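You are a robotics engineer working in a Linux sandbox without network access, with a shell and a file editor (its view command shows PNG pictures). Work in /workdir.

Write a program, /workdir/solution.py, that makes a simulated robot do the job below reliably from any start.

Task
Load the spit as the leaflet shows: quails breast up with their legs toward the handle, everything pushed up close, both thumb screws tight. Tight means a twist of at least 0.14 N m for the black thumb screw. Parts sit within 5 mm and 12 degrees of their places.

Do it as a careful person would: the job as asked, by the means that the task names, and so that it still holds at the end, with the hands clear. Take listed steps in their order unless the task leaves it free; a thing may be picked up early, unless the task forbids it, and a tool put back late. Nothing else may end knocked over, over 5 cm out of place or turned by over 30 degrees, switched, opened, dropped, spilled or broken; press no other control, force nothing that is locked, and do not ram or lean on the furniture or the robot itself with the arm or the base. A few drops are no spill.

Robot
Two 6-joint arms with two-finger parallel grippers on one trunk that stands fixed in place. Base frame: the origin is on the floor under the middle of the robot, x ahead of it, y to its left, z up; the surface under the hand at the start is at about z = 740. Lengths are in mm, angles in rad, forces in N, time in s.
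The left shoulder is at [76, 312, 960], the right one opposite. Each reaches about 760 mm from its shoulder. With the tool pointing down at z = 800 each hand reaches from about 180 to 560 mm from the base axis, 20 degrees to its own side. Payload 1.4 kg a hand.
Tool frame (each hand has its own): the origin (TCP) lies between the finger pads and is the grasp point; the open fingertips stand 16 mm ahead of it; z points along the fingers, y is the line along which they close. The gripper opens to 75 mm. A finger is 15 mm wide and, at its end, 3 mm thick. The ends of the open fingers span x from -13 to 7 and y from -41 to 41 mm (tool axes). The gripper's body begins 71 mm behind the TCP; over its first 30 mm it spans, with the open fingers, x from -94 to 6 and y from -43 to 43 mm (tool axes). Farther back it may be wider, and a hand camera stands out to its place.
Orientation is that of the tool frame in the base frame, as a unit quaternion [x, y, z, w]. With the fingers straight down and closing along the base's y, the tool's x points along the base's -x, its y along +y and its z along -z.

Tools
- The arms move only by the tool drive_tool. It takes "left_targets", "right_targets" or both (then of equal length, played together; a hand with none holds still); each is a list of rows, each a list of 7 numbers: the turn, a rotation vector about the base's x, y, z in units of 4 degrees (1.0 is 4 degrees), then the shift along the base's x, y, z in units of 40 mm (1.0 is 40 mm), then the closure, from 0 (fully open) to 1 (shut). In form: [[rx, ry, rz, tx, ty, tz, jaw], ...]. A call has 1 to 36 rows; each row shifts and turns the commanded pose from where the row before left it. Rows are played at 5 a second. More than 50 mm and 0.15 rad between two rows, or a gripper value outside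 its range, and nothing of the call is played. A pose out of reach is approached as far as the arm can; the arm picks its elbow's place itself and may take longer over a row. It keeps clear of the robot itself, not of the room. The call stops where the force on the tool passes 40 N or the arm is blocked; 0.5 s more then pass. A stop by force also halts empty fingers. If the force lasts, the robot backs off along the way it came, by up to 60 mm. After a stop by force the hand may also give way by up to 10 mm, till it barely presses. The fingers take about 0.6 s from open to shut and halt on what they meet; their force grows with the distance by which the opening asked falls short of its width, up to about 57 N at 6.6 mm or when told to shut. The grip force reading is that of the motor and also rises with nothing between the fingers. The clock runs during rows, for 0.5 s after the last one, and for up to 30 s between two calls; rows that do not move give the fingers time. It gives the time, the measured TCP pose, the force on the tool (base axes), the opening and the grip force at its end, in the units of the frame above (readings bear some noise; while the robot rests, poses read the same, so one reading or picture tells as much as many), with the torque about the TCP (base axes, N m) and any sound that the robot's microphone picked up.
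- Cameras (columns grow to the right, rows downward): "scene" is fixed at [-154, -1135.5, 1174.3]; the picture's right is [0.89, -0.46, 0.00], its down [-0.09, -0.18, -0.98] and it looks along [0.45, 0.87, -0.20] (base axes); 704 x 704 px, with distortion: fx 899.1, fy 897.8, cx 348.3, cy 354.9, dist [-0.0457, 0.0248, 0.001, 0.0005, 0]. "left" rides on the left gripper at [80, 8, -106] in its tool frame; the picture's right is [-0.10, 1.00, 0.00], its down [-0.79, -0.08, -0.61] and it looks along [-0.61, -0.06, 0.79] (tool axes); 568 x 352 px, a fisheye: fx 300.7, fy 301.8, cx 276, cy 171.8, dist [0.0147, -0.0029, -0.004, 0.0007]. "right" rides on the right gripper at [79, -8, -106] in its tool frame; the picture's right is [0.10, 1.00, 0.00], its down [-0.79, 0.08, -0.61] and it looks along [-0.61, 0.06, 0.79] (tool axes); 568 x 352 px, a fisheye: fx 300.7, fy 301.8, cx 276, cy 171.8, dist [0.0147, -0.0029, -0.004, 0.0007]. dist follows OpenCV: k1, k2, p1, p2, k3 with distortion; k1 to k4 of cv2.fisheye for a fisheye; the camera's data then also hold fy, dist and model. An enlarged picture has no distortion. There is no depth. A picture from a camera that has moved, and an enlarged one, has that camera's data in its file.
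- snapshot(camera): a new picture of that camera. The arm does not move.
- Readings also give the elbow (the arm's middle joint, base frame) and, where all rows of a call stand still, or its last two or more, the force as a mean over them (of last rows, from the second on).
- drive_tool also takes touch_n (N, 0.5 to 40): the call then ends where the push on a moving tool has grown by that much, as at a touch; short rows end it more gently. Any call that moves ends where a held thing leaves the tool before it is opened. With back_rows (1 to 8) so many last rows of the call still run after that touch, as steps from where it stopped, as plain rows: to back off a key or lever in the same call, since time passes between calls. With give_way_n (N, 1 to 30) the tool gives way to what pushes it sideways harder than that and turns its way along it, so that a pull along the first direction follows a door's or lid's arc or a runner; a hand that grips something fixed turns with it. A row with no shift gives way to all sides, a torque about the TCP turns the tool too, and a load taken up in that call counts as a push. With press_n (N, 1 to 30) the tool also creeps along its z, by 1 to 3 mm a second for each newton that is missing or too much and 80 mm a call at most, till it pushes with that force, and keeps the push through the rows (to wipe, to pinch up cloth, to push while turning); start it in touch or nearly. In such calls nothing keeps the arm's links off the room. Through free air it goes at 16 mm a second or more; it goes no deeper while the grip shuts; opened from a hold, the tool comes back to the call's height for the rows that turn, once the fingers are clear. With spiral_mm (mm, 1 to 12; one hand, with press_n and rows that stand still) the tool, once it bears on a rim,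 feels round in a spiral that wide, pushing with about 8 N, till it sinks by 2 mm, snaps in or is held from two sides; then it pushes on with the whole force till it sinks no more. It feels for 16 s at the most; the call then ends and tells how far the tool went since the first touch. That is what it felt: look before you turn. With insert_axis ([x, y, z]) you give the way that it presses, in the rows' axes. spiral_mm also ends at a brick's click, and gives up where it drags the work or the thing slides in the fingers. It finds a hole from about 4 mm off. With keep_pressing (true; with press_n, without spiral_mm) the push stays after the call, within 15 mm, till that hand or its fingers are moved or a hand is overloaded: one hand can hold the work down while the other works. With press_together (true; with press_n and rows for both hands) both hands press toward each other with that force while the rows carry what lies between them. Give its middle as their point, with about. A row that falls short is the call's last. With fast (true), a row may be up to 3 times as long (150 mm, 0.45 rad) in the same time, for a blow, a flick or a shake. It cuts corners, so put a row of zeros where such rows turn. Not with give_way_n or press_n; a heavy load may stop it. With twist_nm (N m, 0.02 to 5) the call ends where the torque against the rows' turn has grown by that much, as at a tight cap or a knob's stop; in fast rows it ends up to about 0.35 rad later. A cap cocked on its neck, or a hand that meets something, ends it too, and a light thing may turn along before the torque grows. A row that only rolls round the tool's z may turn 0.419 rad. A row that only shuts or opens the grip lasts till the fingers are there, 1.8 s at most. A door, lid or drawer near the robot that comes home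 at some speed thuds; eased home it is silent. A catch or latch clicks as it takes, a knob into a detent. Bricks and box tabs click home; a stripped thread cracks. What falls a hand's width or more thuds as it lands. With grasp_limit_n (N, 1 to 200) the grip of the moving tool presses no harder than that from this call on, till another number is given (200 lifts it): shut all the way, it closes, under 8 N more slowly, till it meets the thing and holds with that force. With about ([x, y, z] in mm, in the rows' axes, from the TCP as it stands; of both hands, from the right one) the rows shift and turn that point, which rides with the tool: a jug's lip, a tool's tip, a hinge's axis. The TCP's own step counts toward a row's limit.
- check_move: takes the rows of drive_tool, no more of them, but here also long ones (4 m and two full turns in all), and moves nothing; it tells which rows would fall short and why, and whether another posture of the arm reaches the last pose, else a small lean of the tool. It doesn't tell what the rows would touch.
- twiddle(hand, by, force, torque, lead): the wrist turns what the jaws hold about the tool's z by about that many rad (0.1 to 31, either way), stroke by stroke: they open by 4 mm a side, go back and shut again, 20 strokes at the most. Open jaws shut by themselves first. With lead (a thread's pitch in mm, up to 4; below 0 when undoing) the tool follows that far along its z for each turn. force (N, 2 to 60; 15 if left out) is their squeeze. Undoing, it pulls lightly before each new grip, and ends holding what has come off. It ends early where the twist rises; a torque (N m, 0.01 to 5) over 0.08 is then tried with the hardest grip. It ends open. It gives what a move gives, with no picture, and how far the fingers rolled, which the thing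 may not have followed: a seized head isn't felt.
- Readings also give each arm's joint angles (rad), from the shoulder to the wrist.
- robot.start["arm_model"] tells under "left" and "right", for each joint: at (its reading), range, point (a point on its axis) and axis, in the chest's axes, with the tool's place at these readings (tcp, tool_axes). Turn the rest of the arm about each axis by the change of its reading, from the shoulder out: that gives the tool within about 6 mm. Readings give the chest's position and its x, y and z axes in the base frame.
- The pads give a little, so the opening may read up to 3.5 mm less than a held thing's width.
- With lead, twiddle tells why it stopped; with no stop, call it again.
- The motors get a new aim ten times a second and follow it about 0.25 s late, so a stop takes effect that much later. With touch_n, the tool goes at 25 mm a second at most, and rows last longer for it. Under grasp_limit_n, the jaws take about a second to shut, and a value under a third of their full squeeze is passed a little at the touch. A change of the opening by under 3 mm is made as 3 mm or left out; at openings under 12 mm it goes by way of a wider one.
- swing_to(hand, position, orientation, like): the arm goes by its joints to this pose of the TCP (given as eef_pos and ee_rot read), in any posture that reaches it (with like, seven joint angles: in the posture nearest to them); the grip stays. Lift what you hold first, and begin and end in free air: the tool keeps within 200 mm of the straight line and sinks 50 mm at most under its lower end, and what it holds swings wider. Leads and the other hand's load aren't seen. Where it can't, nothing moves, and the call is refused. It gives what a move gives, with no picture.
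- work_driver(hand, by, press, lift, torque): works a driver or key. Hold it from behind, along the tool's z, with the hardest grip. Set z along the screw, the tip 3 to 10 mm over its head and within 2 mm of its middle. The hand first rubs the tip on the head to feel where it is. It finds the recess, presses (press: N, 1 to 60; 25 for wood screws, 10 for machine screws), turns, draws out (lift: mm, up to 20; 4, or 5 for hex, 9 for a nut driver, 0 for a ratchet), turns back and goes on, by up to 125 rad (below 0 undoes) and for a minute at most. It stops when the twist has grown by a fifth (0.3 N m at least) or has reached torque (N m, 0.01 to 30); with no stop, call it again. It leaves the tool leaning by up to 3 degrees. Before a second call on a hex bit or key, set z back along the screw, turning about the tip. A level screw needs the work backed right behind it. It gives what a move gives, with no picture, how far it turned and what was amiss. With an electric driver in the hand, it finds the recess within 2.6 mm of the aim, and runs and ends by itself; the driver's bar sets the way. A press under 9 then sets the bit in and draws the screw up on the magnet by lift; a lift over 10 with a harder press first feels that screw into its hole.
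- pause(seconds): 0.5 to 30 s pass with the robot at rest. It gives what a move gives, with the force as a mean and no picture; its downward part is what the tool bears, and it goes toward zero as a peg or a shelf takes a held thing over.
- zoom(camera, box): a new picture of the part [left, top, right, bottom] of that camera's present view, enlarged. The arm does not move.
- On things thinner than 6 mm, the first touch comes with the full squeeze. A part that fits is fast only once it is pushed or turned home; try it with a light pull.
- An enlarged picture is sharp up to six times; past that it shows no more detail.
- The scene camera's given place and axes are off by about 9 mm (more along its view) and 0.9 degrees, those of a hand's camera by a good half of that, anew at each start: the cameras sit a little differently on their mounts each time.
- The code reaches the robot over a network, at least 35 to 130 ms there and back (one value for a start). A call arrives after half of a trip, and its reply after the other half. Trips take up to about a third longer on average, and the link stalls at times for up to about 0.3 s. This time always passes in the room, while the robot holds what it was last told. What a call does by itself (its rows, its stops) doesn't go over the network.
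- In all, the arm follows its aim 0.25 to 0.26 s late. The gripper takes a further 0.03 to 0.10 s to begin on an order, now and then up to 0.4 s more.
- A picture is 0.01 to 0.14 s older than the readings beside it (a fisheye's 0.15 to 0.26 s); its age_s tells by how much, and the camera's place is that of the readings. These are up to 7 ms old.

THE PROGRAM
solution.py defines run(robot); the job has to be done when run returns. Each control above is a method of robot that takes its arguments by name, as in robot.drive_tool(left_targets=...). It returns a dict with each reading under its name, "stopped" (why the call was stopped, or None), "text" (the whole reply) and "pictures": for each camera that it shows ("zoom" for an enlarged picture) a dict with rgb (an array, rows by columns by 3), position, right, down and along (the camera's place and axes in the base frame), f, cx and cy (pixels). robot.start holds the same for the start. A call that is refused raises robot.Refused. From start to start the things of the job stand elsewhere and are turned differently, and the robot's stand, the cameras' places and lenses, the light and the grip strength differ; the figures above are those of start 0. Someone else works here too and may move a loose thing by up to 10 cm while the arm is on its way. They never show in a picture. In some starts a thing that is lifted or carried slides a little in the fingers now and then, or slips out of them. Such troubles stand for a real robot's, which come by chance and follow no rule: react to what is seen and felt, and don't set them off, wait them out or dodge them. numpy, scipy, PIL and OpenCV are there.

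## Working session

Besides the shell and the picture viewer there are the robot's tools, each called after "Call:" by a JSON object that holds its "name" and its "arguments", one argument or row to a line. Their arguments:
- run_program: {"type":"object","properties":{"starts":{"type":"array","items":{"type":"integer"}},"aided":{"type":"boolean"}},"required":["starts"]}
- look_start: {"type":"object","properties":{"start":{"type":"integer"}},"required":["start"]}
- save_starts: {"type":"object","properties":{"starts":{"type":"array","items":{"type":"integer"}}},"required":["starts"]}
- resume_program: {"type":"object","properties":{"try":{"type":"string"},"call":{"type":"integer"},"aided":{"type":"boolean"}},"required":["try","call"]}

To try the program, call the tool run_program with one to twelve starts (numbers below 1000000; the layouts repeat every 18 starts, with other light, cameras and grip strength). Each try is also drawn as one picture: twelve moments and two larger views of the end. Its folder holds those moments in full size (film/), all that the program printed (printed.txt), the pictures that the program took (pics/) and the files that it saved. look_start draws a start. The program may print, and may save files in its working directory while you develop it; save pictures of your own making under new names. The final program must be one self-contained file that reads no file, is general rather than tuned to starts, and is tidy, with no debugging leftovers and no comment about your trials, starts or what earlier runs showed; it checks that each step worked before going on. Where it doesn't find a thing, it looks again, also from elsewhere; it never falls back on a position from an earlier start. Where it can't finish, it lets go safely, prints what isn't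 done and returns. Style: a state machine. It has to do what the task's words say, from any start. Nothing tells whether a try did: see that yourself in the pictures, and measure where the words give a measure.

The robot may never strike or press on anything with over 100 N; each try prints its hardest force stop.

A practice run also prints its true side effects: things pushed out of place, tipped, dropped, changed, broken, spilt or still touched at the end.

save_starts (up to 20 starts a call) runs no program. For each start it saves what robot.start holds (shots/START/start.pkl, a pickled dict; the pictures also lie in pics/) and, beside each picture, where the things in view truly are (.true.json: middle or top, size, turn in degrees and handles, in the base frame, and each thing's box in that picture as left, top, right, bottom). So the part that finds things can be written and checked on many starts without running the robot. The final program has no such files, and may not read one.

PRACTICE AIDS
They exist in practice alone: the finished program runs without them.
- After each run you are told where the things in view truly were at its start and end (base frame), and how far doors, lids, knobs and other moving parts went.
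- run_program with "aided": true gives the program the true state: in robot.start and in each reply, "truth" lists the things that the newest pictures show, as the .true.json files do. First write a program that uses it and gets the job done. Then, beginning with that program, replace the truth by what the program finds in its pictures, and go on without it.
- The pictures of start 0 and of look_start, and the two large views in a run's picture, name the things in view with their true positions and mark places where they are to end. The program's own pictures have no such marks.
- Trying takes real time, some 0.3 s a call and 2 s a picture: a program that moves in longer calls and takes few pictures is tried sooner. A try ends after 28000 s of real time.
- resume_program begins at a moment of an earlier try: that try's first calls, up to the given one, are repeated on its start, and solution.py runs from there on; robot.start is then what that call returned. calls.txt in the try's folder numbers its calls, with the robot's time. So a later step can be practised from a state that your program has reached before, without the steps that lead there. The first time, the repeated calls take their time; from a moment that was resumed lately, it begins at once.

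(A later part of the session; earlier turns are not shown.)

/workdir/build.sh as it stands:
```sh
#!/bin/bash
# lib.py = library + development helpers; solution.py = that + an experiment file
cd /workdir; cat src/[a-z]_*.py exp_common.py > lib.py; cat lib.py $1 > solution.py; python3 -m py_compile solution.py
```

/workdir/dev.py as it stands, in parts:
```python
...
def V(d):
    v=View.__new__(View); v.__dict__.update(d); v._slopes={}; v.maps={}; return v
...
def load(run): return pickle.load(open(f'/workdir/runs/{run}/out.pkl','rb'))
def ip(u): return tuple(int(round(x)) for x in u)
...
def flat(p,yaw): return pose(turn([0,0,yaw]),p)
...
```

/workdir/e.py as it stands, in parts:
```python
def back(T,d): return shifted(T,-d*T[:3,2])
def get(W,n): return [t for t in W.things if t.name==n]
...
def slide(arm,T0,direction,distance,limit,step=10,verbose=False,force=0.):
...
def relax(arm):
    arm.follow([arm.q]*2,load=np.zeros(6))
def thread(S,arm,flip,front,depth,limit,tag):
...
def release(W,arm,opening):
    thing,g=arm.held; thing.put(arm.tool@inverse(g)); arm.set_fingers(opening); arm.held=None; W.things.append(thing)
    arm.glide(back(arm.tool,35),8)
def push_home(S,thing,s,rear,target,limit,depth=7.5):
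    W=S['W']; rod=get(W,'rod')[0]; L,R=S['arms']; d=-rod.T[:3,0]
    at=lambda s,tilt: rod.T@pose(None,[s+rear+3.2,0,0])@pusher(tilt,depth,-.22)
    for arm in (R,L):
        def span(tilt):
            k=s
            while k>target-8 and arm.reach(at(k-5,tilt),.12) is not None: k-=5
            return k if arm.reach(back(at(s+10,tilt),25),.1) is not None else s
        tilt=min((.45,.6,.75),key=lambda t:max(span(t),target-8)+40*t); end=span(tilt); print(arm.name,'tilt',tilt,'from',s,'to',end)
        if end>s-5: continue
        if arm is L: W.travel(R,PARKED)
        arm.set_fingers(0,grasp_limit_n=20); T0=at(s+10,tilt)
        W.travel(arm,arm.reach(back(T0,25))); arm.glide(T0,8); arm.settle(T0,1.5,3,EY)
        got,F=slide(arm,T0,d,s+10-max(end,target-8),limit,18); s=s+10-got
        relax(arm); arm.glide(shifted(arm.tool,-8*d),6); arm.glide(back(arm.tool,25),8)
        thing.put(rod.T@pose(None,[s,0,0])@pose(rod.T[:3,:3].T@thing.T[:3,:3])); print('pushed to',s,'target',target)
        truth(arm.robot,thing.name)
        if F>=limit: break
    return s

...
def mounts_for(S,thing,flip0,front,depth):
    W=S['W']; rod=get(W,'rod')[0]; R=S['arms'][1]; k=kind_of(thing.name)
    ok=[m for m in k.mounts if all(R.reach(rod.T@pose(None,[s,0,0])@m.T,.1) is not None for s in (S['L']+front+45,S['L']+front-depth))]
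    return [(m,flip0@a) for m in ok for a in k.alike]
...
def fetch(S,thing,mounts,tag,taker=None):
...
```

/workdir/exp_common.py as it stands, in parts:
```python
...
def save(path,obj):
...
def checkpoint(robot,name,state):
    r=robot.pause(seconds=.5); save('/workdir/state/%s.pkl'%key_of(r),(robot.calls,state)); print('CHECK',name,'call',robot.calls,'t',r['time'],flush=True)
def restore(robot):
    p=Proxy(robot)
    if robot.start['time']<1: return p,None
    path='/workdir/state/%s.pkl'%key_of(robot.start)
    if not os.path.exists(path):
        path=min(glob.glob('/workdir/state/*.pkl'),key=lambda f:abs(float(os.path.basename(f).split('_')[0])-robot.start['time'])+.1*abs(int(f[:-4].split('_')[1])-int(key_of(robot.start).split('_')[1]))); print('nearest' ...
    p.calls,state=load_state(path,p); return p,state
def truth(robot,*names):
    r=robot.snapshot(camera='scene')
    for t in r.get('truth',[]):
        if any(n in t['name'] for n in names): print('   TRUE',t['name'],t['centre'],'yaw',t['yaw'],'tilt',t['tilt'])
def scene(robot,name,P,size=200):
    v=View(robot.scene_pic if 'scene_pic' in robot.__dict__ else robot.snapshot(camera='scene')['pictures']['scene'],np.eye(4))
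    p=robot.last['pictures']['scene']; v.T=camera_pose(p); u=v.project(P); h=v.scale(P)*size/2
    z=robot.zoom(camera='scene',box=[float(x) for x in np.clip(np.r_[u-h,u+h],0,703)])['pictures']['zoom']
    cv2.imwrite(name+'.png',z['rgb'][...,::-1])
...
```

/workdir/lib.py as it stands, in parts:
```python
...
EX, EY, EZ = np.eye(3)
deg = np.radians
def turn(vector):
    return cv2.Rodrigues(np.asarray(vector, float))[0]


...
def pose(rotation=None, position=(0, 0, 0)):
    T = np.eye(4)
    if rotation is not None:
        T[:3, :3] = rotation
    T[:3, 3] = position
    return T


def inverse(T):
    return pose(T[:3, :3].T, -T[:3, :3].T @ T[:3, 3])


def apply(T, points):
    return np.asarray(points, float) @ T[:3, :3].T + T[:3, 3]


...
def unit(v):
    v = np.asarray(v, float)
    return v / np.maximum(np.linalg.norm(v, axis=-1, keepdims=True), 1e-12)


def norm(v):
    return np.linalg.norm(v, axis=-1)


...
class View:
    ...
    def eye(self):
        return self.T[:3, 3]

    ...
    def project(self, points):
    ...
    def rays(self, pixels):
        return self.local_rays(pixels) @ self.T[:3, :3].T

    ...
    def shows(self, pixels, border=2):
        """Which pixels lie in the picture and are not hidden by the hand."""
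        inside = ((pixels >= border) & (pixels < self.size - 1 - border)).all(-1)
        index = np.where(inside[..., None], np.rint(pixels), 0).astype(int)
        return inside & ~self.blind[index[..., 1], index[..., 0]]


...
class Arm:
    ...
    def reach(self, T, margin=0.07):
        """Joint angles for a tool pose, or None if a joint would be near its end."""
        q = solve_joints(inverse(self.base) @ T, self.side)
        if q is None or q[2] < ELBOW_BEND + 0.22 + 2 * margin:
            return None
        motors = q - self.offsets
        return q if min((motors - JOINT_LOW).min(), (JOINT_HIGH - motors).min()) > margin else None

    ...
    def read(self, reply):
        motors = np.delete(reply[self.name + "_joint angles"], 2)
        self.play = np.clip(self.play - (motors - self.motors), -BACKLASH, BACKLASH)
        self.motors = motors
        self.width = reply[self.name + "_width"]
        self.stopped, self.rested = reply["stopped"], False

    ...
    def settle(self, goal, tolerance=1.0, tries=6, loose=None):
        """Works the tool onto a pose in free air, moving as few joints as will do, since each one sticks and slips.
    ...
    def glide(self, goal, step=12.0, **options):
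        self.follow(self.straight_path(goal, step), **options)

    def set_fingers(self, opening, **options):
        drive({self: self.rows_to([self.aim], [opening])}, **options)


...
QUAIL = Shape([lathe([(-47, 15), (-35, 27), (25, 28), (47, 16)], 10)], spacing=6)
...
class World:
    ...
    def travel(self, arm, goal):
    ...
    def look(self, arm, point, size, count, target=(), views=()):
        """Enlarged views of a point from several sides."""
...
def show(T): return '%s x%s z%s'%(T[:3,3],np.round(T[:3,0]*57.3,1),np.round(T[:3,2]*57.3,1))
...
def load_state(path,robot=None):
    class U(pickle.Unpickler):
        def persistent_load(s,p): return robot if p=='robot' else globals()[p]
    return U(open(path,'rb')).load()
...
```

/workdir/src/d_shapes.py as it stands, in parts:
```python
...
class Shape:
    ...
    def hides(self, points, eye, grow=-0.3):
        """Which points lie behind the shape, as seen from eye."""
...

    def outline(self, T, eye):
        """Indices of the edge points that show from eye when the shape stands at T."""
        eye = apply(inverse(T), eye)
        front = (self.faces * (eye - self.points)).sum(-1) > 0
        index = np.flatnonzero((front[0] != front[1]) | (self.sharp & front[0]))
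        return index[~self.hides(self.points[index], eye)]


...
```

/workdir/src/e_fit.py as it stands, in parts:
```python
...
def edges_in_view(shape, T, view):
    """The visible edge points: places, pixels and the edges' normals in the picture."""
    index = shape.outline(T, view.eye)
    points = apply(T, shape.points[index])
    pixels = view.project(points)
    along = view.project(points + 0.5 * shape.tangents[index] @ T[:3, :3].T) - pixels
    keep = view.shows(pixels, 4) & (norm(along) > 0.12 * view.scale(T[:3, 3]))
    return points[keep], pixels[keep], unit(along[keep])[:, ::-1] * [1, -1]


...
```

View /workdir/v/a.png

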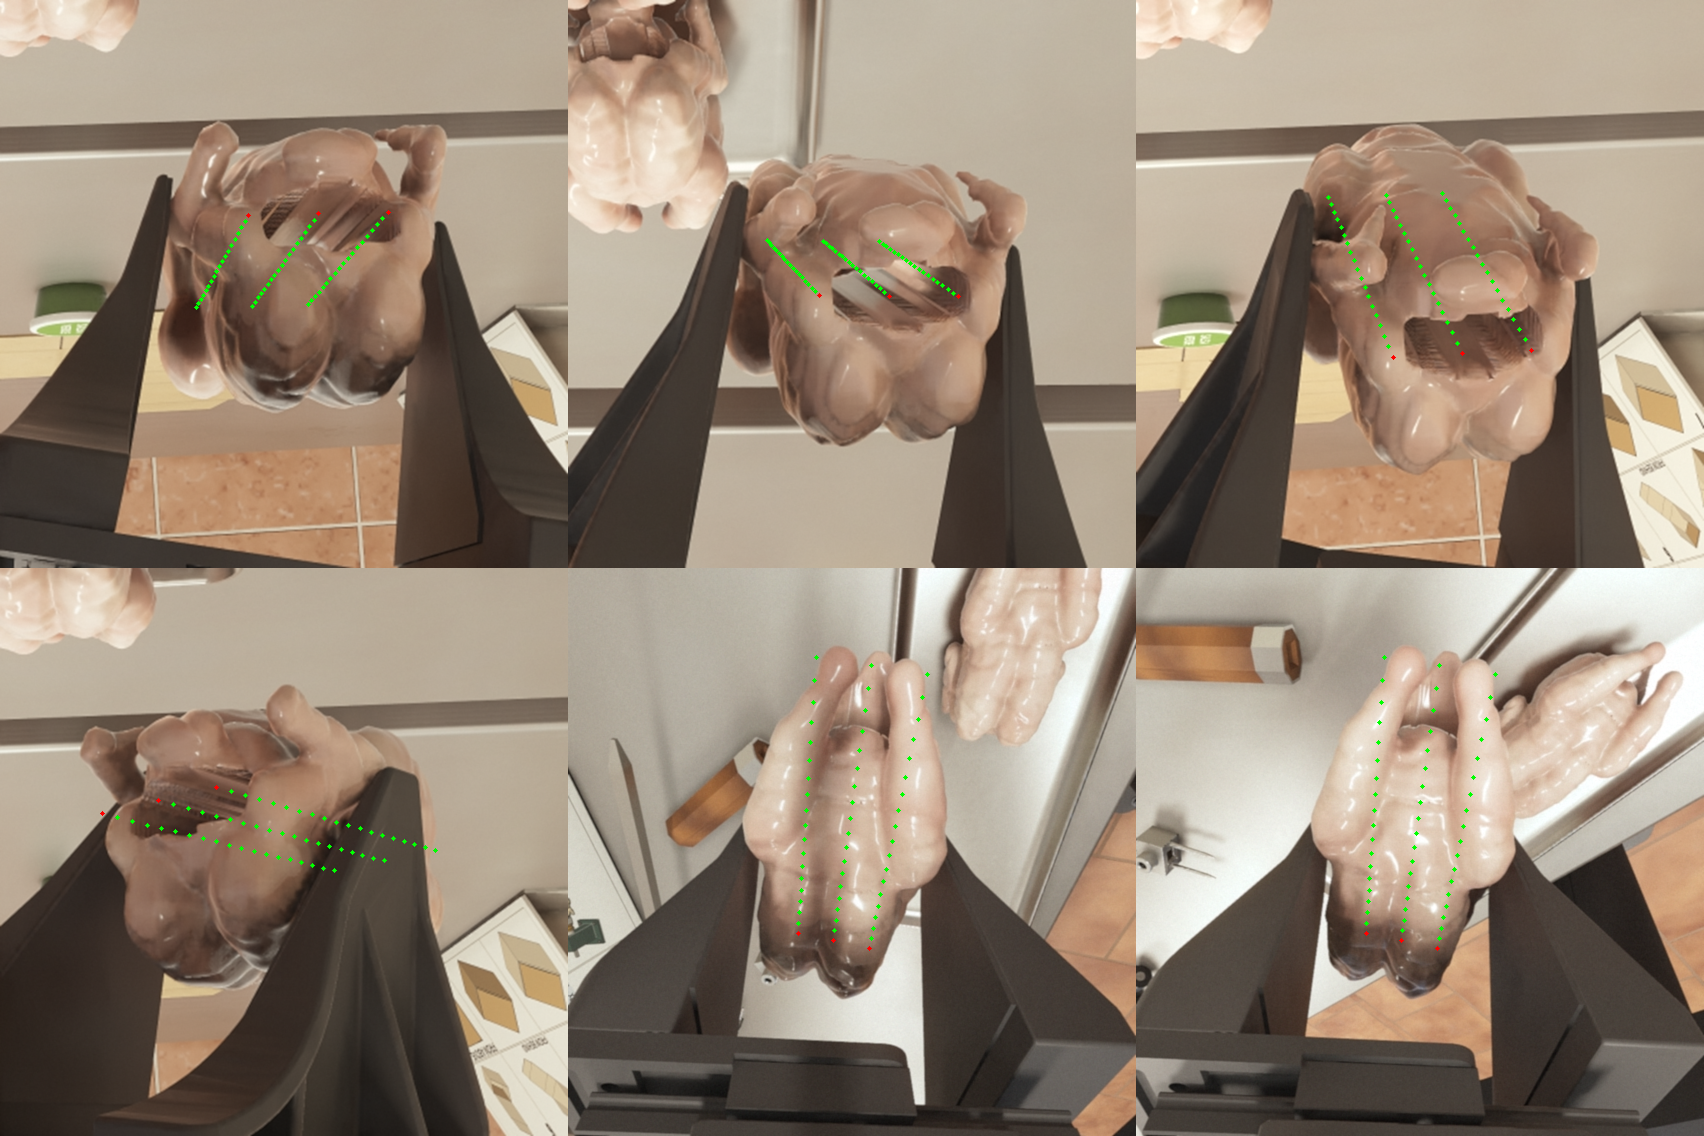

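```bash
cd /workdir; sed -i "s/^def truth(robot,\*names):/def truth(robot,*names,z=0):/; s/if any(n in t\['name'\] for n in names): print/if any(n in t['name'] for n in names) and t['centre'][2]>z: print/" exp_common.py
cat > exp6.py <<'E'
def run(robot):
    robot,S=restore(robot); L,R=S['arms']; W=S['W']; rod=get(W,'rod')[0]; Ln=S['L']
    q,g=R.held; g=inverse(pose(turn(deg(-3.5)*EZ),[0,1.7,-5.5]))@g; R.held=(q,g)
    slot=lambda s:rod.T@pose(None,[s,0,0])@g
    W.travel(R,R.reach(slot(Ln+80))); T0=slot(Ln+48); R.glide(T0); R.settle(T0,1.2,4,EY); truth(robot,'quail',z=790)
    scene(robot,'s0',apply(rod.T,[Ln,0,0]),180)
    print(slide(R,T0,-rod.T[:3,0],120,6,8,True)); relax(R); truth(robot,'quail',z=790)
    checkpoint(robot,'quail on',S)
    release(W,R,75); truth(robot,'quail',z=790); R.glide(back(R.tool,30)); robot.pause(seconds=3); truth(robot,'quail',z=790)
    scene(robot,'s1',apply(rod.T,[Ln-60,0,0]),180)
    checkpoint(robot,'quail free',S)
    vs=W.look(R,q.place,125,4,[q,rod]); save('quail3.pkl',(q.T,rod.T,vs))
    mont=[cv2.resize(i,(400,400)) for i in [cv2.imread('s0.png'),cv2.imread('s1.png')]+[v.rgb[...,::-1] for v in vs]]
    cv2.imwrite('m.png',np.vstack([np.hstack(mont[i:i+3]) for i in range(0,len(mont),3)]))
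E
cat skills_dev.py exp6.py > e.py; ./build.sh e.py
```

```text
(no output)
```

Call:
{"name": "resume_program", "arguments": {
  "try": "018_start8",
  "call": 399,
  "aided": true
}}

```text
start 8: the program crashed; ended at 696 s after 25 calls; force stops 0; side effects: none; picture: runs/020_start8/film.png
truly, at the start (base frame, mm): brass spit bearing middle [452.0, 221.0, 755.0], turned -68.0 degrees; end fork middle [330.0, 175.0, 756.0], turned -19.0 degrees; raw quail middle [350.0, -38.0, 771.0], turned -81.0 degrees; double fork middle [463.0, 439.0, 751.0], turned -178.0 degrees; raw quail middle [359.0, -164.0, 771.0], turned -90.0 degrees; double fork middle [534.0, 233.0, 751.0], turned -103.0 degrees; raw quail middle [369.0, -289.0, 771.0], turned -82.0 degrees; end fork middle [464.0, 106.0, 756.0], turned -149.0 degrees; wooden spit handle middle [518.0, -45.0, 753.0], turned 45.0 degrees; black thumb screw middle [392.0, 358.0, 753.0], turned -89.0 degrees; black thumb screw middle [425.0, 310.0, 753.0], turned 173.0 degrees; steel quail tray middle [359.0, -163.0, 747.0], turned -85.0 degrees; thumb screw holder middle [340.0, 415.0, 749.0], turned -90.0 degrees
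truly, at the end (base frame, mm): brass spit bearing middle [540.0, 328.0, 819.0], turned -90.0 degrees; end fork middle [540.0, 287.0, 824.0], turned -90.0 degrees; raw quail middle [541.0, -39.0, 824.0], turned -93.0 degrees; double fork middle [463.0, 439.0, 751.0], turned -178.0 degrees; raw quail middle [359.0, -164.0, 771.0], turned -90.0 degrees; double fork middle [534.0, 233.0, 751.0], turned -103.0 degrees; raw quail middle [369.0, -289.0, 771.0], turned -82.0 degrees; end fork middle [464.0, 106.0, 756.0], turned -149.0 degrees; wooden spit handle middle [518.0, -45.0, 753.0], turned 45.0 degrees; black thumb screw middle [392.0, 358.0, 753.0], turned -89.0 degrees; black thumb screw middle [425.0, 310.0, 753.0], turned 173.0 degrees; leaflet middle [730.0, 11.0, 873.0], turned -78.0 degrees; steel quail tray middle [359.0, -163.0, 747.0], turned -85.0 degrees; thumb screw holder middle [340.0, 415.0, 749.0], turned -90.0 degrees
   TRUE raw quail [541.0, -154.0, 825.0] yaw -89.0 tilt 1
  slide 7.4/8.9 F 0.0 turn[-0.2  0.3 -0.2] shift[-1.9 -0.  -0.7] [-4.6, -2.9, -0.6] 52.9 
  slide 17.1/15.4 F 0.3 turn[-0.   0.1  0.5] shift[-2.6 -0.  -1.3] [-6.1, -2.5, -1.5] 52.9 
  slide 23.9/25.1 F 0.0 turn[ 0.  -0.4  0.2] shift[-0.7 -0.  -1.7] [-6.3, -2.6, -1.7] 52.9 
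  slide 33.1/31.9 F 0.2 turn[ 0.1 -0.5  0.3] shift[-1.  -0.  -1.2] [-2.9, -2.9, 0.3] 52.1 
  slide 41.6/41.1 F 0.0 turn[ 0.2 -0.3  0.2] shift[-0.7 -0.  -1.3] [-5.1, -4.0, -1.6] 52.1 
  slide 45.4/49.6 F 0.0 turn[-0.3 -0.1 -0.1] shift[-0.8 -0.   0.1] [-5.4, -3.7, -1.8] 52.1 
  slide 55.0/53.4 F 0.8 turn[-0.1 -0.2  0.5] shift[-3.1 -0.   1.1] [-5.2, -3.9, -1.1] 52.1 
  slide 64.6/63.0 F 0.5 turn[ 0.1 -0.3  0.3] shift[-1.6 -0.   1.5] [-6.1, -4.7, -1.2] 52.1 
  slide 73.3/72.6 F 0.2 turn[ 0.  -0.4  0.3] shift[ 0.1 -0.   1.6] [-6.2, -4.6, -2.0] 52.1 
  slide 81.1/81.3 F 0.1 turn[ 0.2 -0.6  0.2] shift[0.9 0.  1.4] [-5.2, -5.3, -2.9] 52.1 
  slide 89.9/89.1 F 0.1 turn[ 0.2 -0.7  0.3] shift[ 0.4 -0.   1.6] [-6.1, -4.7, -0.8] 52.1 
  slide 99.4/97.9 F 0.0 turn[ 0.4 -0.7  0.3] shift[ 0.6 -0.   1.7] [-6.2, -5.7, -1.2] 52.1 
  slide 108.3/107.4 F 0.0 turn[ 0.4 -0.7  0.3] shift[ 0.5 -0.   2.6] [-6.3, -5.2, -2.0] 52.1 
  slide 119.0/116.3 F 0.0 turn[ 0.3 -0.6  0.2] shift[1.3 0.  1.7] [-6.4, -4.4, -1.4] 52.1 
(np.float64(119.0243209053927), np.float64(0.0))
   TRUE raw quail [541.0, -39.0, 825.0] yaw -93.0 tilt 2
CHECK quail on call 423 t 694.1
Traceback (most recent call last):
  File "solution.py", line 1337, in run
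    release(W,R,75); truth(robot,'quail',z=790); R.glide(back(R.tool,30)); robot.pause(seconds=3); truth(robot,'quail',z=790)
    ~~~~~~~^^^^^^^^
  File "solution.py", line 1282, in release
    arm.glide(back(arm.tool,35),8)
    ~~~~~~~~~^^^^^^^^^^^^^^^^^^^^^
  File "solution.py", line 453, in glide
    self.follow(self.straight_path(goal, step), **options)
                ~~~~~~~~~~~~~~~~~~^^^^^^^^^^^^
  File "solution.py", line 421, in straight_path
    raise Trouble("a straight move leaves the reach of the %s arm" % self.name)
<run_path>.Trouble: a straight move leaves the reach of the right arm
```

View /workdir/runs/020_start8/m.png

```text
The path /workdir/runs/020_start8/m.png does not exist. Please provide a valid path.
```

```bash
cd /workdir; python3 - <<'E'
s=open('skills_dev.py').read()
s=s.replace("    arm.glide(back(arm.tool,35),8)\n","    retreat(arm,35)\n")
s=s.replace("arm.glide(back(arm.tool,25),8)","retreat(arm,25)")
s+='''
def retreat(arm,d):
    while arm.reach(back(arm.tool,d),.04) is None and d>5: d-=3
    arm.glide(back(arm.tool,d),8)
def montage(ims,n=3,size=400):
    m=[cv2.resize(cv2.imread(i) if isinstance(i,str) else i.rgb[...,::-1],(size,size)) for i in ims]; m+=[m[0]*0]*(-len(m)%n)
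    cv2.imwrite('m.png',np.vstack([np.hstack(m[i:i+n]) for i in range(0,len(m),n)]))
'''
s=s.replace("truth(arm.robot,thing.name)\n        if F","truth(arm.robot,thing.name,z=790)\n        if F")
s=s.replace("limit,depth=7.5):","limit,depth=7.5,verbose=False):").replace("limit,18); s=","limit,18,verbose and arm is L); s=")
open('skills_dev.py','w').write(s)
E
cat > exp6.py <<'E'
def run(robot):
    robot,S=restore(robot); L,R=S['arms']; W=S['W']; rod=get(W,'rod')[0]; Ln=S['L']
    q,g=R.held
    release(W,R,75); truth(robot,'quail',z=790)
    vs=W.look(R,q.place,125,3,[q,rod]); save('quail3.pkl',(q.T,rod.T,vs))
    s=apply(inverse(rod.T),q.place)[0]
    push_home(S,q,s,49,85,6,verbose=True)
    checkpoint(robot,'quail home',S); L.set_fingers(75)
    vs+=W.look(L,q.place,150,3,[q,rod]); montage(vs)
    d=get(W,'double')[1]
    f=fetch(S,d,mounts_for(S,d,np.eye(4),7,50),'d')
    s=thread(S,R,f,7,50,6,'d3'); release(W,R,32); truth(robot,'double',z=790)
    push_home(S,d,s,7,130,6); truth(robot,'',z=790)
    checkpoint(robot,'double home',S); L.set_fingers(75)
    vs+=W.look(L,d.place,150,3,[q,d,rod]); montage(vs)
E
cat skills_dev.py exp6.py > e.py; ./build.sh e.py
```

```text
(no output)
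```

Call:
{"name": "resume_program", "arguments": {
  "try": "020_start8",
  "call": 423,
  "aided": true
}}

```text
start 8: the program crashed; ended at 831 s after 72 calls; force stops 0; side effects: none; picture: runs/021_start8/film.png
truly, at the start (base frame, mm): brass spit bearing middle [452.0, 221.0, 755.0], turned -68.0 degrees; end fork middle [330.0, 175.0, 756.0], turned -19.0 degrees; raw quail middle [350.0, -38.0, 771.0], turned -81.0 degrees; double fork middle [463.0, 439.0, 751.0], turned -178.0 degrees; raw quail middle [359.0, -164.0, 771.0], turned -90.0 degrees; double fork middle [534.0, 233.0, 751.0], turned -103.0 degrees; raw quail middle [369.0, -289.0, 771.0], turned -82.0 degrees; end fork middle [464.0, 106.0, 756.0], turned -149.0 degrees; wooden spit handle middle [518.0, -45.0, 753.0], turned 45.0 degrees; black thumb screw middle [392.0, 358.0, 753.0], turned -89.0 degrees; black thumb screw middle [425.0, 310.0, 753.0], turned 173.0 degrees; steel quail tray middle [359.0, -163.0, 747.0], turned -85.0 degrees; thumb screw holder middle [340.0, 415.0, 749.0], turned -90.0 degrees
truly, at the end (base frame, mm): brass spit bearing middle [540.0, 328.0, 819.0], turned -90.0 degrees; end fork middle [540.0, 287.0, 824.0], turned -90.0 degrees; raw quail middle [550.0, 8.0, 821.0], turned -90.0 degrees; double fork middle [463.0, 439.0, 751.0], turned -178.0 degrees; raw quail middle [359.0, -164.0, 771.0], turned -90.0 degrees; double fork middle [534.0, 233.0, 751.0], turned -103.0 degrees; raw quail middle [369.0, -289.0, 771.0], turned -82.0 degrees; end fork middle [464.0, 106.0, 756.0], turned -149.0 degrees; wooden spit handle middle [518.0, -45.0, 753.0], turned 45.0 degrees; black thumb screw middle [392.0, 358.0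, 753.0], turned -89.0 degrees; black thumb screw middle [425.0, 310.0, 753.0], turned 173.0 degrees; leaflet middle [730.0, 11.0, 873.0], turned -78.0 degrees; thumb screw holder middle [340.0, 415.0, 749.0], turned -90.0 degrees; steel quail tray middle [359.0, -163.0, 747.0], turned -85.0 degrees
   TRUE raw quail [541.0, -39.0, 824.0] yaw -93.0 tilt 0
right tilt 0.75 from 379.1094433515334 to 134.1094433515334
pushed to 132.5604227524542 target 85
   TRUE raw quail [550.0, 8.0, 821.0] yaw -90.0 tilt 28
left tilt 0.45 from 132.5604227524542 to 72.5604227524542
  slide 10.5/19.9 F 0.0 turn[-1.1  1.  -0.9] shift[-3.5 -0.  -4.3] [4.0, -4.3, 1.3] 0.0 
  slide 28.4/28.5 F 1.7 turn[ 0.4  0.8 -0.4] shift[-2.  -0.  -4.3] [3.9, -4.0, 1.4] 0.0 
  slide 44.1/46.4 F 1.7 turn[ 0.1  1.  -0.4] shift[-2.7 -0.  -4.1] [3.4, -3.8, 2.1] 0.0 
  slide 60.2/62.1 F 2.1 turn[-0.1  1.2 -0.5] shift[-1.9 -0.  -3.8] [3.8, -3.7, 1.7] 0.0 
  slide 69.8/65.6 F 2.5 turn[1.3 0.9 0.2] shift[-2.2 -0.  -4.4] [3.4, -3.9, 2.0] 0.0 
pushed to 72.79595046100799 target 85
   TRUE raw quail [550.0, 8.0, 821.0] yaw -90.0 tilt 28
CHECK quail home call 475 t 792.9
observe double turn[-0.5  0.3 -0. ] shift[-0.2  6.2 -2.5] 0.62
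Traceback (most recent call last):
  File "solution.py", line 1346, in run
    f=fetch(S,d,mounts_for(S,d,np.eye(4),7,50),'d')
  File "solution.py", line 1325, in fetch
    arm,g,T=plan_transfer(W,S['arms'],thing,taker,mounts); print('transfer',arm.name,show(g.T),'to',show(T),time.time()-t0)
            ~~~~~~~~~~~~~^^^^^^^^^^^^^^^^^^^^^^^^^^^^^^^^
  File "solution.py", line 1141, in plan_transfer
    raise Trouble("no way to take the %s" % thing.name)
<run_path>.Trouble: no way to take the double
```

View /workdir/runs/021_start8/m.png

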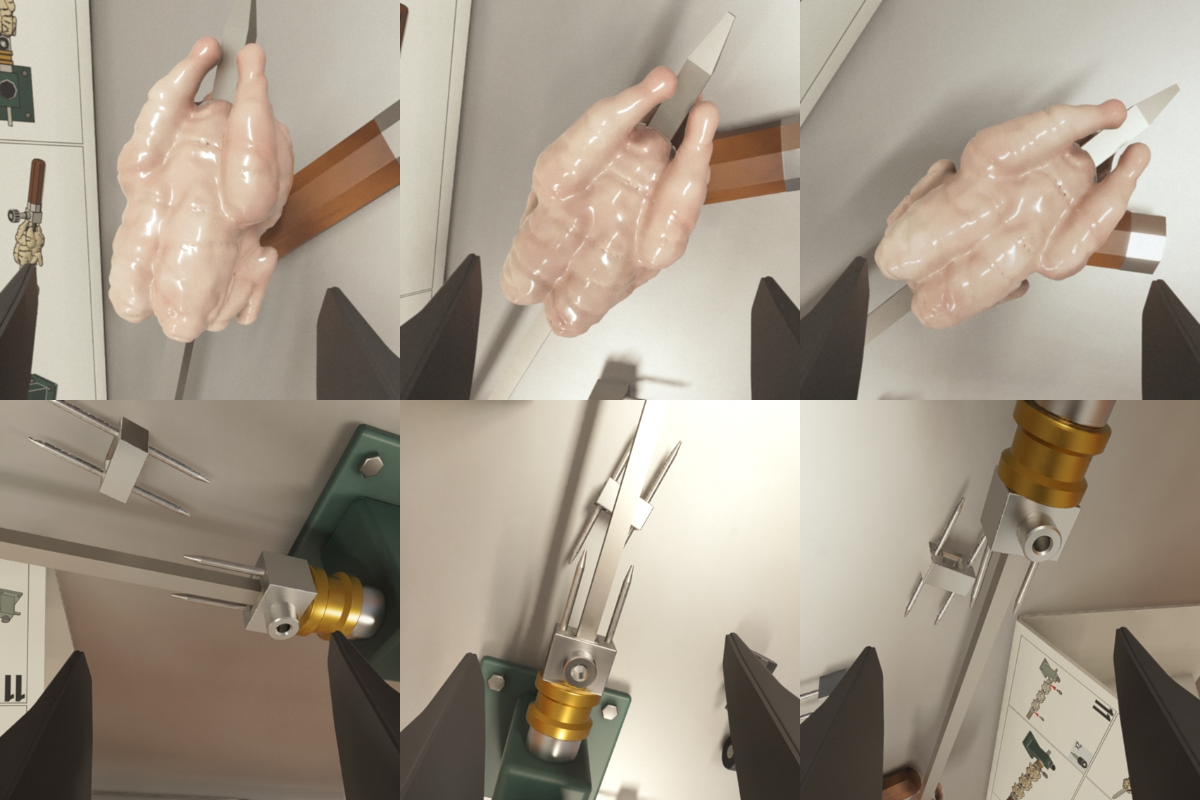

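```bash
cd /workdir; cat > q1.py <<'E'
from dev import *
sets={}
T,vs=load_state('runs/016_start8/quail.pkl'); sets['A']=(flat([338,-34,769-5.5],deg(-80.2)),vs[:13])
out=load_state('runs/019_start8/quail2.pkl')
for T,v in out: v.T=inverse(T)@v.T; 
sets['B']=(pose(turn(deg(-3.5)*EZ),[0,1.7,-5.5]),[out[i][1] for i in (0,3,6,9,12,2,4,5,8)])
T,R,vs=load_state('runs/021_start8/quail3.pkl'); sets['C']=(T,vs)
for n,r in (('D','011_start8'),('E','011_start6')):
    D=load(r); T=[T for nm,T in D['things'] if nm=='quail'][1]
    sets[n]=(T@pose(None,[0,0,-5.5]),[V(d) for nm,P,d in D['close'] if nm=='quail'][:9])
res={};ims=[]
for n,(T,vs) in sets.items():
    res[n]=(T,[])
    for v in vs:
        c=cv2.GaussianBlur(v.rgb.astype(np.float32),(0,0),1.); l=np.log(c+12); red=(l[...,0]-l[...,1])-.6*(l[...,1]-l[...,2])
        feat=np.dstack([np.clip(red*900+40,0,255),c.mean(2),np.clip((l[...,1]-l[...,2])*500+60,0,255)]).astype(np.uint8)
        def hull(s,dz=5.5):
            m=np.zeros(red.shape,np.uint8); cv2.fillConvexPoly(m,cv2.convexHull(v.project(apply(T,QUAIL.corners*s+[0,0,dz])).astype(np.int32)),1); return m>0
        m=np.full(red.shape,cv2.GC_BGD,np.uint8); m[hull([1.2,1.3,1.3])]=cv2.GC_PR_BGD; m[hull([1,.85,.9])&(red>.04)]=cv2.GC_PR_FGD; m[hull([.6,.5,.5])&(c.mean(2)>70)]=cv2.GC_FGD
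        cv2.grabCut(feat,m,None,np.zeros((1,65)),np.zeros((1,65)),3,cv2.GC_INIT_WITH_MASK)
        fg=cv2.morphologyEx((m&1),cv2.MORPH_OPEN,np.ones((5,5),np.uint8))
        cn=max(cv2.findContours(fg,cv2.RETR_EXTERNAL,cv2.CHAIN_APPROX_NONE)[0],key=len)[::7,0].astype(float)
        dark=cv2.erode(c.mean(2),np.ones((9,9),np.uint8))<(62 if n=='B' else 0)
        cn=cn[v.shows(cn,4)&~dark[cn[:,1].astype(int),cn[:,0].astype(int)]]
        res[n][1].append((v,cn)); im=v.rgb[...,::-1].copy()
        for u in cn: cv2.circle(im,ip(u),3,(0,255,0),-1)
        ims.append(im)
save('v/qc.pkl',res); mont.mont(ims,9,'v/a.png',.36)
E
./build.sh; python3 q1.py
```

```text
(no output)
```

View /workdir/v/a.png

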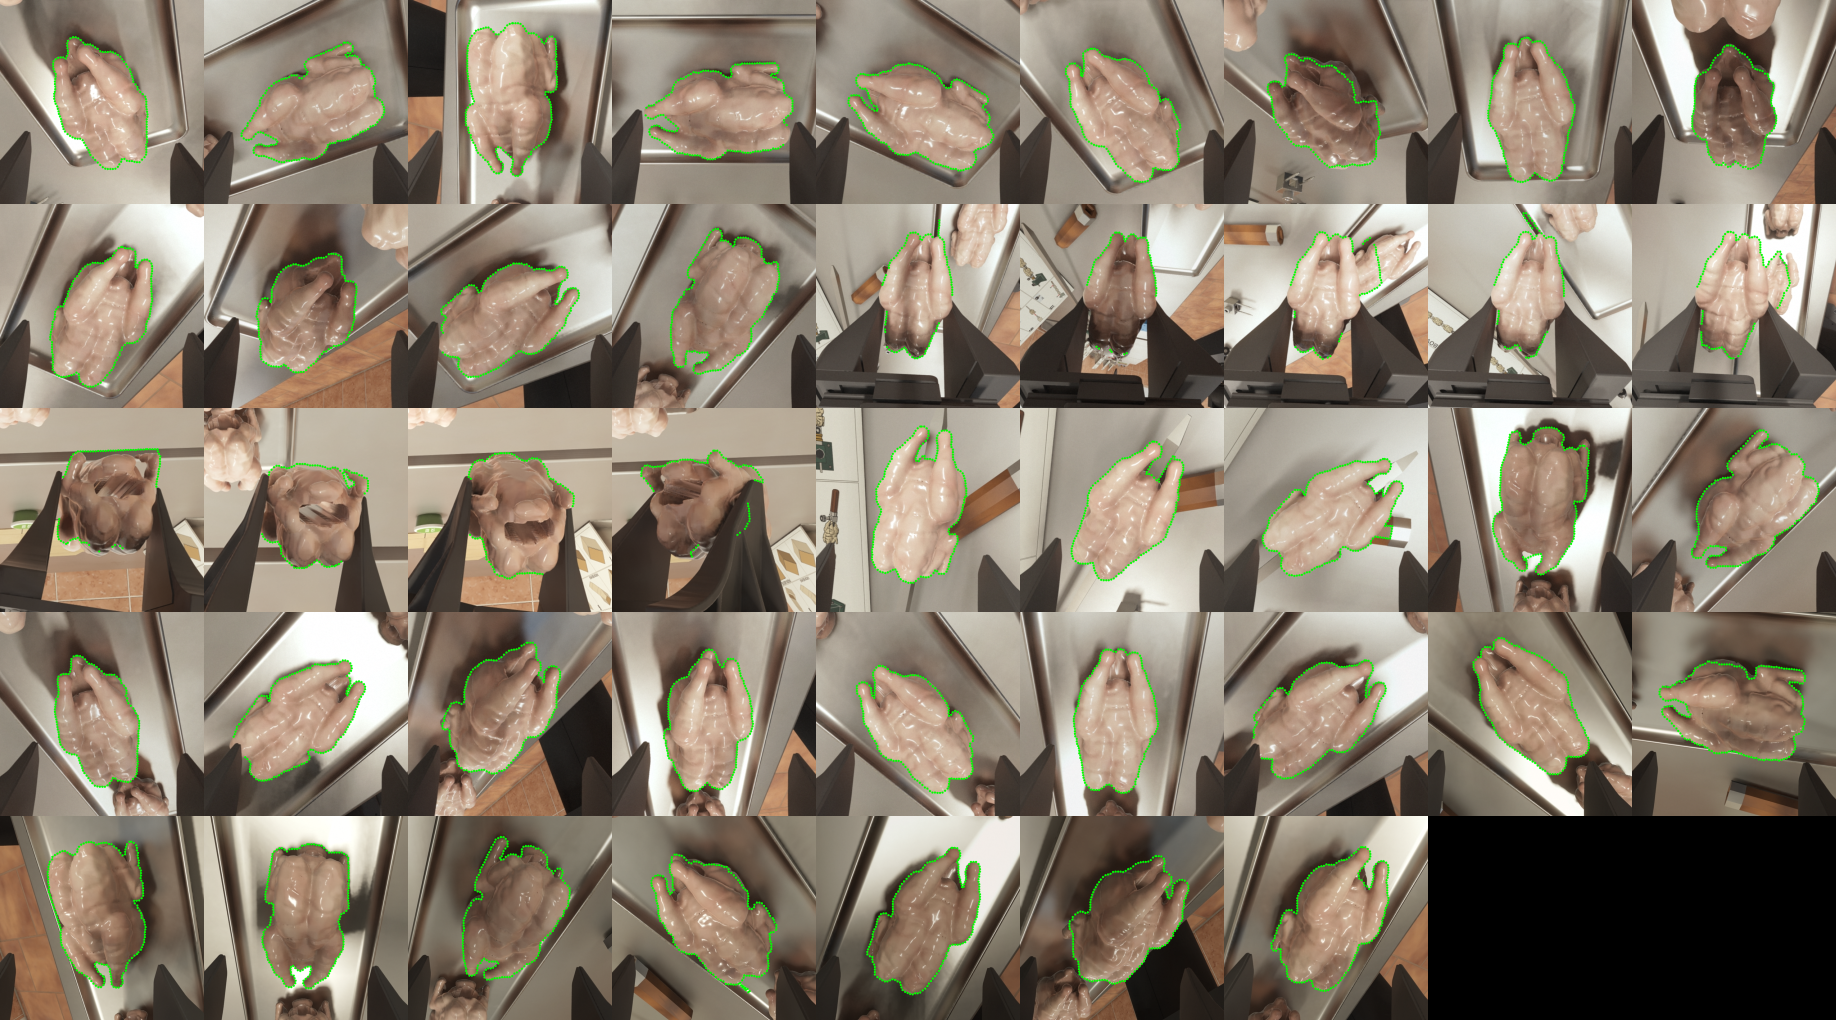

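```bash
cd /workdir; cat > q2.py <<'E'
from dev import *
from scipy.optimize import least_squares
from scipy.sparse import lil_matrix
res=load_state('v/qc.pkl')
half=[[(-33,9,2,12),(-15,9,0,16),(22,7,-3,15)],[(-41,9,14,6),(-28,9,18,11),(-5,7,18,11)],[(5,20,17,8),(20,17,17,9),(35,12,19,4),(43,9,21,4)],[(8,18,8,10),(20,15,-2,11)],[(-28,20,3,5),(-10,24,-8,5),(-38,21,-14,3.5)]]
chains=[np.array(c,float)*[1,s,1,1] for s in(1,-1) for c in half]+[np.array([(-42,4,-12,5),(-42,-4,-12,5)],float),np.array([(30,0,-8,8),(44,0,-5,3)],float)]
P0=np.concatenate(chains); n=len(P0); idx=np.cumsum([0]+[len(c) for c in chains]); A=np.array([i for k in range(len(chains)) for i in range(idx[k],idx[k+1]-1)]); h=idx[5]
names=list(res); views=[(k,v,c) for k,nm in enumerate(names) for v,c in res[nm][1]]
eye=np.concatenate([np.tile(v.eye,(len(c[::2]),1)) for k,v,c in views]); ray=np.concatenate([v.rays(c[::2]) for k,v,c in views])
vi=np.concatenate([[i]*len(c[::2]) for i,(k,v,c) in enumerate(views)]); si=np.array([k for k,v,c in views])[vi]; cam=np.array([v.T[:3,:2] for k,v,c in views])
def unpack(x):
    P=x[:4*n].reshape(-1,4); D=x[4*n:4*n+30].reshape(5,6); sh=x[4*n+30:].reshape(-1,2)
    return P,D,sh,[res[nm][0]@pose(turn(d[:3]/50),d[3:]) for nm,d in zip(names,D)]
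def dist(x):
    P,D,sh,Ts=unpack(x); Ti=np.array([inverse(T) for T in Ts])[si]
    e=eye+np.einsum('vij,vj->vi',cam,sh)[vi]; e=np.einsum('nij,nj->ni',Ti[:,:3,:3],e)+Ti[:,:3,3]; r=np.einsum('nij,nj->ni',Ti[:,:3,:3],ray)
    u=unit(np.cross(r,[.3,.2,1.1])); w=np.cross(r,u)
    c=np.stack([u@P[:,:3].T-(u*e).sum(1)[:,None],w@P[:,:3].T-(w*e).sum(1)[:,None]],-1); a,d=c[:,A],c[:,A+1]-c[:,A]; dr=P[A+1,3]-P[A,3]
    l=norm(d)+1e-6; t0=-(a*d).sum(-1)/l**2; off=norm(a+t0[...,None]*d); k=np.clip(dr/l,-.999,.999); t=np.clip(t0+off*k/np.sqrt(1-k*k)/l,0,1)
    return (norm(a+t[...,None]*d)-P[A,3]-t*dr).min(1)
def f(x,c):
    P,D,sh,Ts=unpack(x); d=dist(x); d=np.sign(d)*c*np.sqrt(np.log1p((d/c)**2))/.8
    return np.r_[d,(P-P0).ravel()/7,(P[:h]-P[h:2*h]*[1,-1,1,1]).ravel()/3,(D/np.array([[.02,.02,3,3,3,.3],[2,2,2,4,4,4],[2,2,2,4,4,4],[.5,.5,3,9,9,9],[.5,.5,3,9,9,9]])).ravel(),sh.ravel()/.8]
x=np.r_[P0.ravel(),np.zeros(30+2*len(views))]
for c in (4,2,1):
    x=least_squares(f,x,args=(c,),max_nfev=14).x; print(c,np.percentile(np.abs(dist(x)),[50,80,95]),flush=True)
P,D,sh,Ts=unpack(x); print(D); print((P[:,:3]-P[:,3:]).min(0),(P[:,:3]+P[:,3:]).max(0))
ch=[P[idx[k]:idx[k+1]] for k in range(len(chains))]
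for c in ch: print(c.round(1).tolist())
print('slot in model',apply(inverse(Ts[1]),[[-37.7,-8.1,-5.8],[-38.6,16.1,-5.4]]))
T,R,_=load_state('runs/021_start8/quail3.pkl'); print('rod in model',show(inverse(Ts[2])@R@pose(None,[379,0,0])))
save('v/qm.pkl',(ch,Ts))
E
time python3 q2.py
```

```text
4 [0.4 0.8 1.8]
2 [0.3 0.6 1.5]
1 [0.3 0.6 1.6]
[[-0.   0.  -0.7  0.9 -1.3 -0. ]
 [-0.1  0.3  0.4  0.4 -1.2 -2.4]
 [-0.5  0.1 -3.3  3.8 -2.5 -3. ]
 [ 0.1  0.   0.2 -4.8  4.4  0.6]
 [ 0.3 -0.3 -0.2  1.5 -2.4  2. ]]
[-47.4 -28.3 -18.9] [48.1 29.4 33.1]
[[-31.9, 10.9, 5.3, 12.1], [-17.2, 5.9, 0.9, 18.4], [25.9, 2.0, -6.6, 12.3]]
[[-36.7, 10.6, 19.1, 8.6], [-24.4, 7.9, 20.7, 12.3], [-6.2, 12.0, 21.2, 7.2]]
[[5.0, 17.3, 16.2, 10.2], [27.4, 14.7, 17.0, 6.2], [45.1, 7.5, 9.9, 2.7], [43.6, 8.4, 10.5, 4.4]]
[[4.8, 12.8, -5.3, 13.4], [15.7, 12.2, -4.4, 13.5]]
[[-30.8, 24.2, 1.6, -0.1], [-12.4, 25.2, -5.4, 4.1], [-39.8, 21.2, -13.2, 3.3]]
[[-33.1, -11.2, 5.0, 10.8], [-17.1, -6.3, 2.7, 17.0], [24.4, -0.2, -4.7, 14.1]]
[[-36.3, -9.4, 19.9, 8.8], [-26.4, -7.9, 21.7, 11.4], [-7.1, -12.0, 22.0, 6.0]]
[[7.1, -17.7, 15.3, 9.7], [25.8, -21.7, 20.1, 0.0], [38.5, -9.0, 12.5, 4.3], [43.8, -6.7, 10.8, 4.3]]
[[4.4, -13.2, -3.9, 11.7], [16.8, -10.0, -3.4, 13.9]]
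[[-30.1, -23.5, 2.8, -0.1], [-13.1, -24.6, -5.1, 3.7], [-38.4, -21.1, -13.9, 3.7]]
[[-41.2, 3.4, -9.6, 6.2], [-42.6, -6.7, -12.1, 2.7]]
[[32.1, 4.1, -9.9, 4.4], [40.8, 0.6, -9.1, 4.4]]
slot in model [[-37.6 -10.6   1.9]
 [-39.8  13.6   2.3]]
rod in model [-4.   1.2  1.4] x[57.2  3.6  0.3] z[-0.3  0.  57.3]
real	1m54.920s
user	1m54.548s
sys	0m0.308s
```

```bash
cd /workdir; sed -e 's|(P\[:h\]-P\[h:2\*h\]\*\[1,-1,1,1\]).ravel()/3|(P[:h]-P[h:2*h]*[1,-1,1,1]).ravel()/.05,np.minimum(P[:,3]-3,0)*9,[(P[2*h,1]+P[2*h+1,1])*9,(P[2*h,3]-P[2*h+1,3])*9,(P[2*h,0]-P[2*h+1,0])*9,(P[2*h,2]-P[2*h+1,2])*9,P[-1,1]*9,P[-2,1]*9]|' -e 's|(35,12,19,4),(43,9,21,4)|(35,11,14,4),(44,8,10.5,4)|' -e 's|(8,18,8,10),(20,15,-2,11)|(5,13,-4,12),(16,11,-4,13)|' -e 's|\[\[(-33,9,2,12)|[[(-33,11,5,12)|' -e 's/for c in (4,2,1)/for c in (3,1)/' q2.py > q3.py; (time python3 q3.py) 2>&1 | tail -28
python3 - <<'E'
p='/workdir/src/d_shapes.py'; s=open(p).read()
s=s.replace('''    def outline(self, T, eye):
        """Indices of the edge points that show from eye when the shape stands at T."""
        eye = apply(inverse(T), eye)
        front = (self.faces * (eye - self.points)).sum(-1) > 0
        index = np.flatnonzero((front[0] != front[1]) | (self.sharp & front[0]))
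        return index[~self.hides(self.points[index], eye)]
''','''    def outline(self, eye):
        """The edge points that show from eye, and their tangents."""
        front = (self.faces * (eye - self.points)).sum(-1) > 0
        index = np.flatnonzero((front[0] != front[1]) | (self.sharp & front[0]))
        index = index[~self.hides(self.points[index], eye)]
        return self.points[index], self.tangents[index]


class Fleshy(Shape):
    """A rough solid whose outline is that of chains of balls (x, y, z, radius), mirrored in y."""

    def __init__(self, solids, chains):
        super().__init__(solids, spacing=6)
        balls = np.concatenate([np.linspace(a, b, int(norm(np.subtract(a, b)) / 2.5) + 2)
                                for chain in chains for a, b in zip(chain, chain[1:])])
        self.balls = np.unique(np.r_[balls, balls * [1, -1, 1, 1]], axis=0)

    def outline(self, eye):
        centres, radii = self.balls[:, :3], self.balls[:, 3]
        sight = unit(centres - eye)
        counts = (radii * 3).astype(int)
        ball = np.repeat(np.arange(len(radii)), counts)
        angles = np.concatenate([np.arange(n) * 2 * np.pi / n for n in counts])[:, None]
        sideways = unit(np.cross(sight, EX + 0.3 * EY))
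        outward = sideways[ball] * np.cos(angles) + np.cross(sight, sideways)[ball] * np.sin(angles)
        points = centres[ball] + outward * radii[ball, None]
        covers = unit(points - eye) @ sight.T > np.sqrt(1 - ((radii - 0.12) / norm(centres - eye)) ** 2)
        free = ~covers.any(1)
        return points[free], np.cross(outward, sight[ball])[free]
''')
open(p,'w').write(s)
p='/workdir/src/e_fit.py'; s=open(p).read()
s=s.replace('''    index = shape.outline(T, view.eye)
    points = apply(T, shape.points[index])
''','''    points, tangents = shape.outline(apply(inverse(T), view.eye))
    points = apply(T, points)
''').replace("shape.tangents[index] @","tangents @")
open(p,'w').write(s)
E
```

```text
3 [0.3 0.7 1.7]
1 [0.3 0.7 1.6]
[[-0.   0.  -0.4  1.  -0.8  0. ]
 [ 0.3  1.2  0.7  0.3 -0.7 -2.9]
 [-0.5 -0.1 -3.1  4.  -2.  -3. ]
 [ 0.1 -0.   0.4 -4.5  4.9  0.7]
 [ 0.2 -0.3  0.1  1.7 -1.7  2.3]]
[-47.  -28.8 -18.2] [47.8 28.9 33.1]
[[-34.7, 13.0, 5.4, 8.9], [-23.9, 5.9, 1.5, 18.5], [25.3, 2.2, -5.7, 12.1]]
[[-36.4, 9.9, 19.5, 8.8], [-24.8, 7.6, 20.9, 12.1], [-8.6, 9.6, 20.2, 9.5]]
[[6.1, 17.3, 15.7, 10.1], [26.8, 14.2, 16.7, 6.4], [38.7, 9.5, 12.2, 3.8], [43.5, 7.6, 10.5, 4.4]]
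[[4.7, 12.3, -4.9, 13.4], [16.3, 11.1, -3.6, 13.6]]
[[-21.7, 23.4, -2.6, 3.0], [-13.0, 25.0, -5.6, 3.9], [-39.3, 21.3, -13.6, 3.4]]
[[-34.7, -13.0, 5.4, 8.9], [-23.9, -5.9, 1.5, 18.4], [25.3, -2.2, -5.7, 12.1]]
[[-36.4, -9.9, 19.5, 8.9], [-24.9, -7.6, 20.9, 12.2], [-8.6, -9.6, 20.2, 9.5]]
[[6.2, -17.3, 15.7, 10.1], [26.8, -14.3, 16.7, 6.4], [38.8, -9.5, 12.2, 3.8], [43.5, -7.5, 10.5, 4.4]]
[[4.7, -12.2, -4.9, 13.3], [16.3, -11.1, -3.6, 13.6]]
[[-21.7, -23.4, -2.6, 3.0], [-13.0, -25.0, -5.6, 3.8], [-39.2, -21.3, -13.6, 3.4]]
[[-42.1, 4.4, -10.4, 4.9], [-42.0, -4.4, -10.4, 4.9]]
[[29.7, -0.0, -8.3, 9.2], [41.5, 0.0, -9.3, 3.8]]
slot in model [[-37.5 -10.8   1.8]
 [-39.6  13.3   2. ]]
rod in model [-4.1  0.8  1.4] x[57.2  3.4  0.1] z[-0.1 -0.1 57.3]

real	1m31.092s
user	1m30.824s
sys	0m0.228s
```

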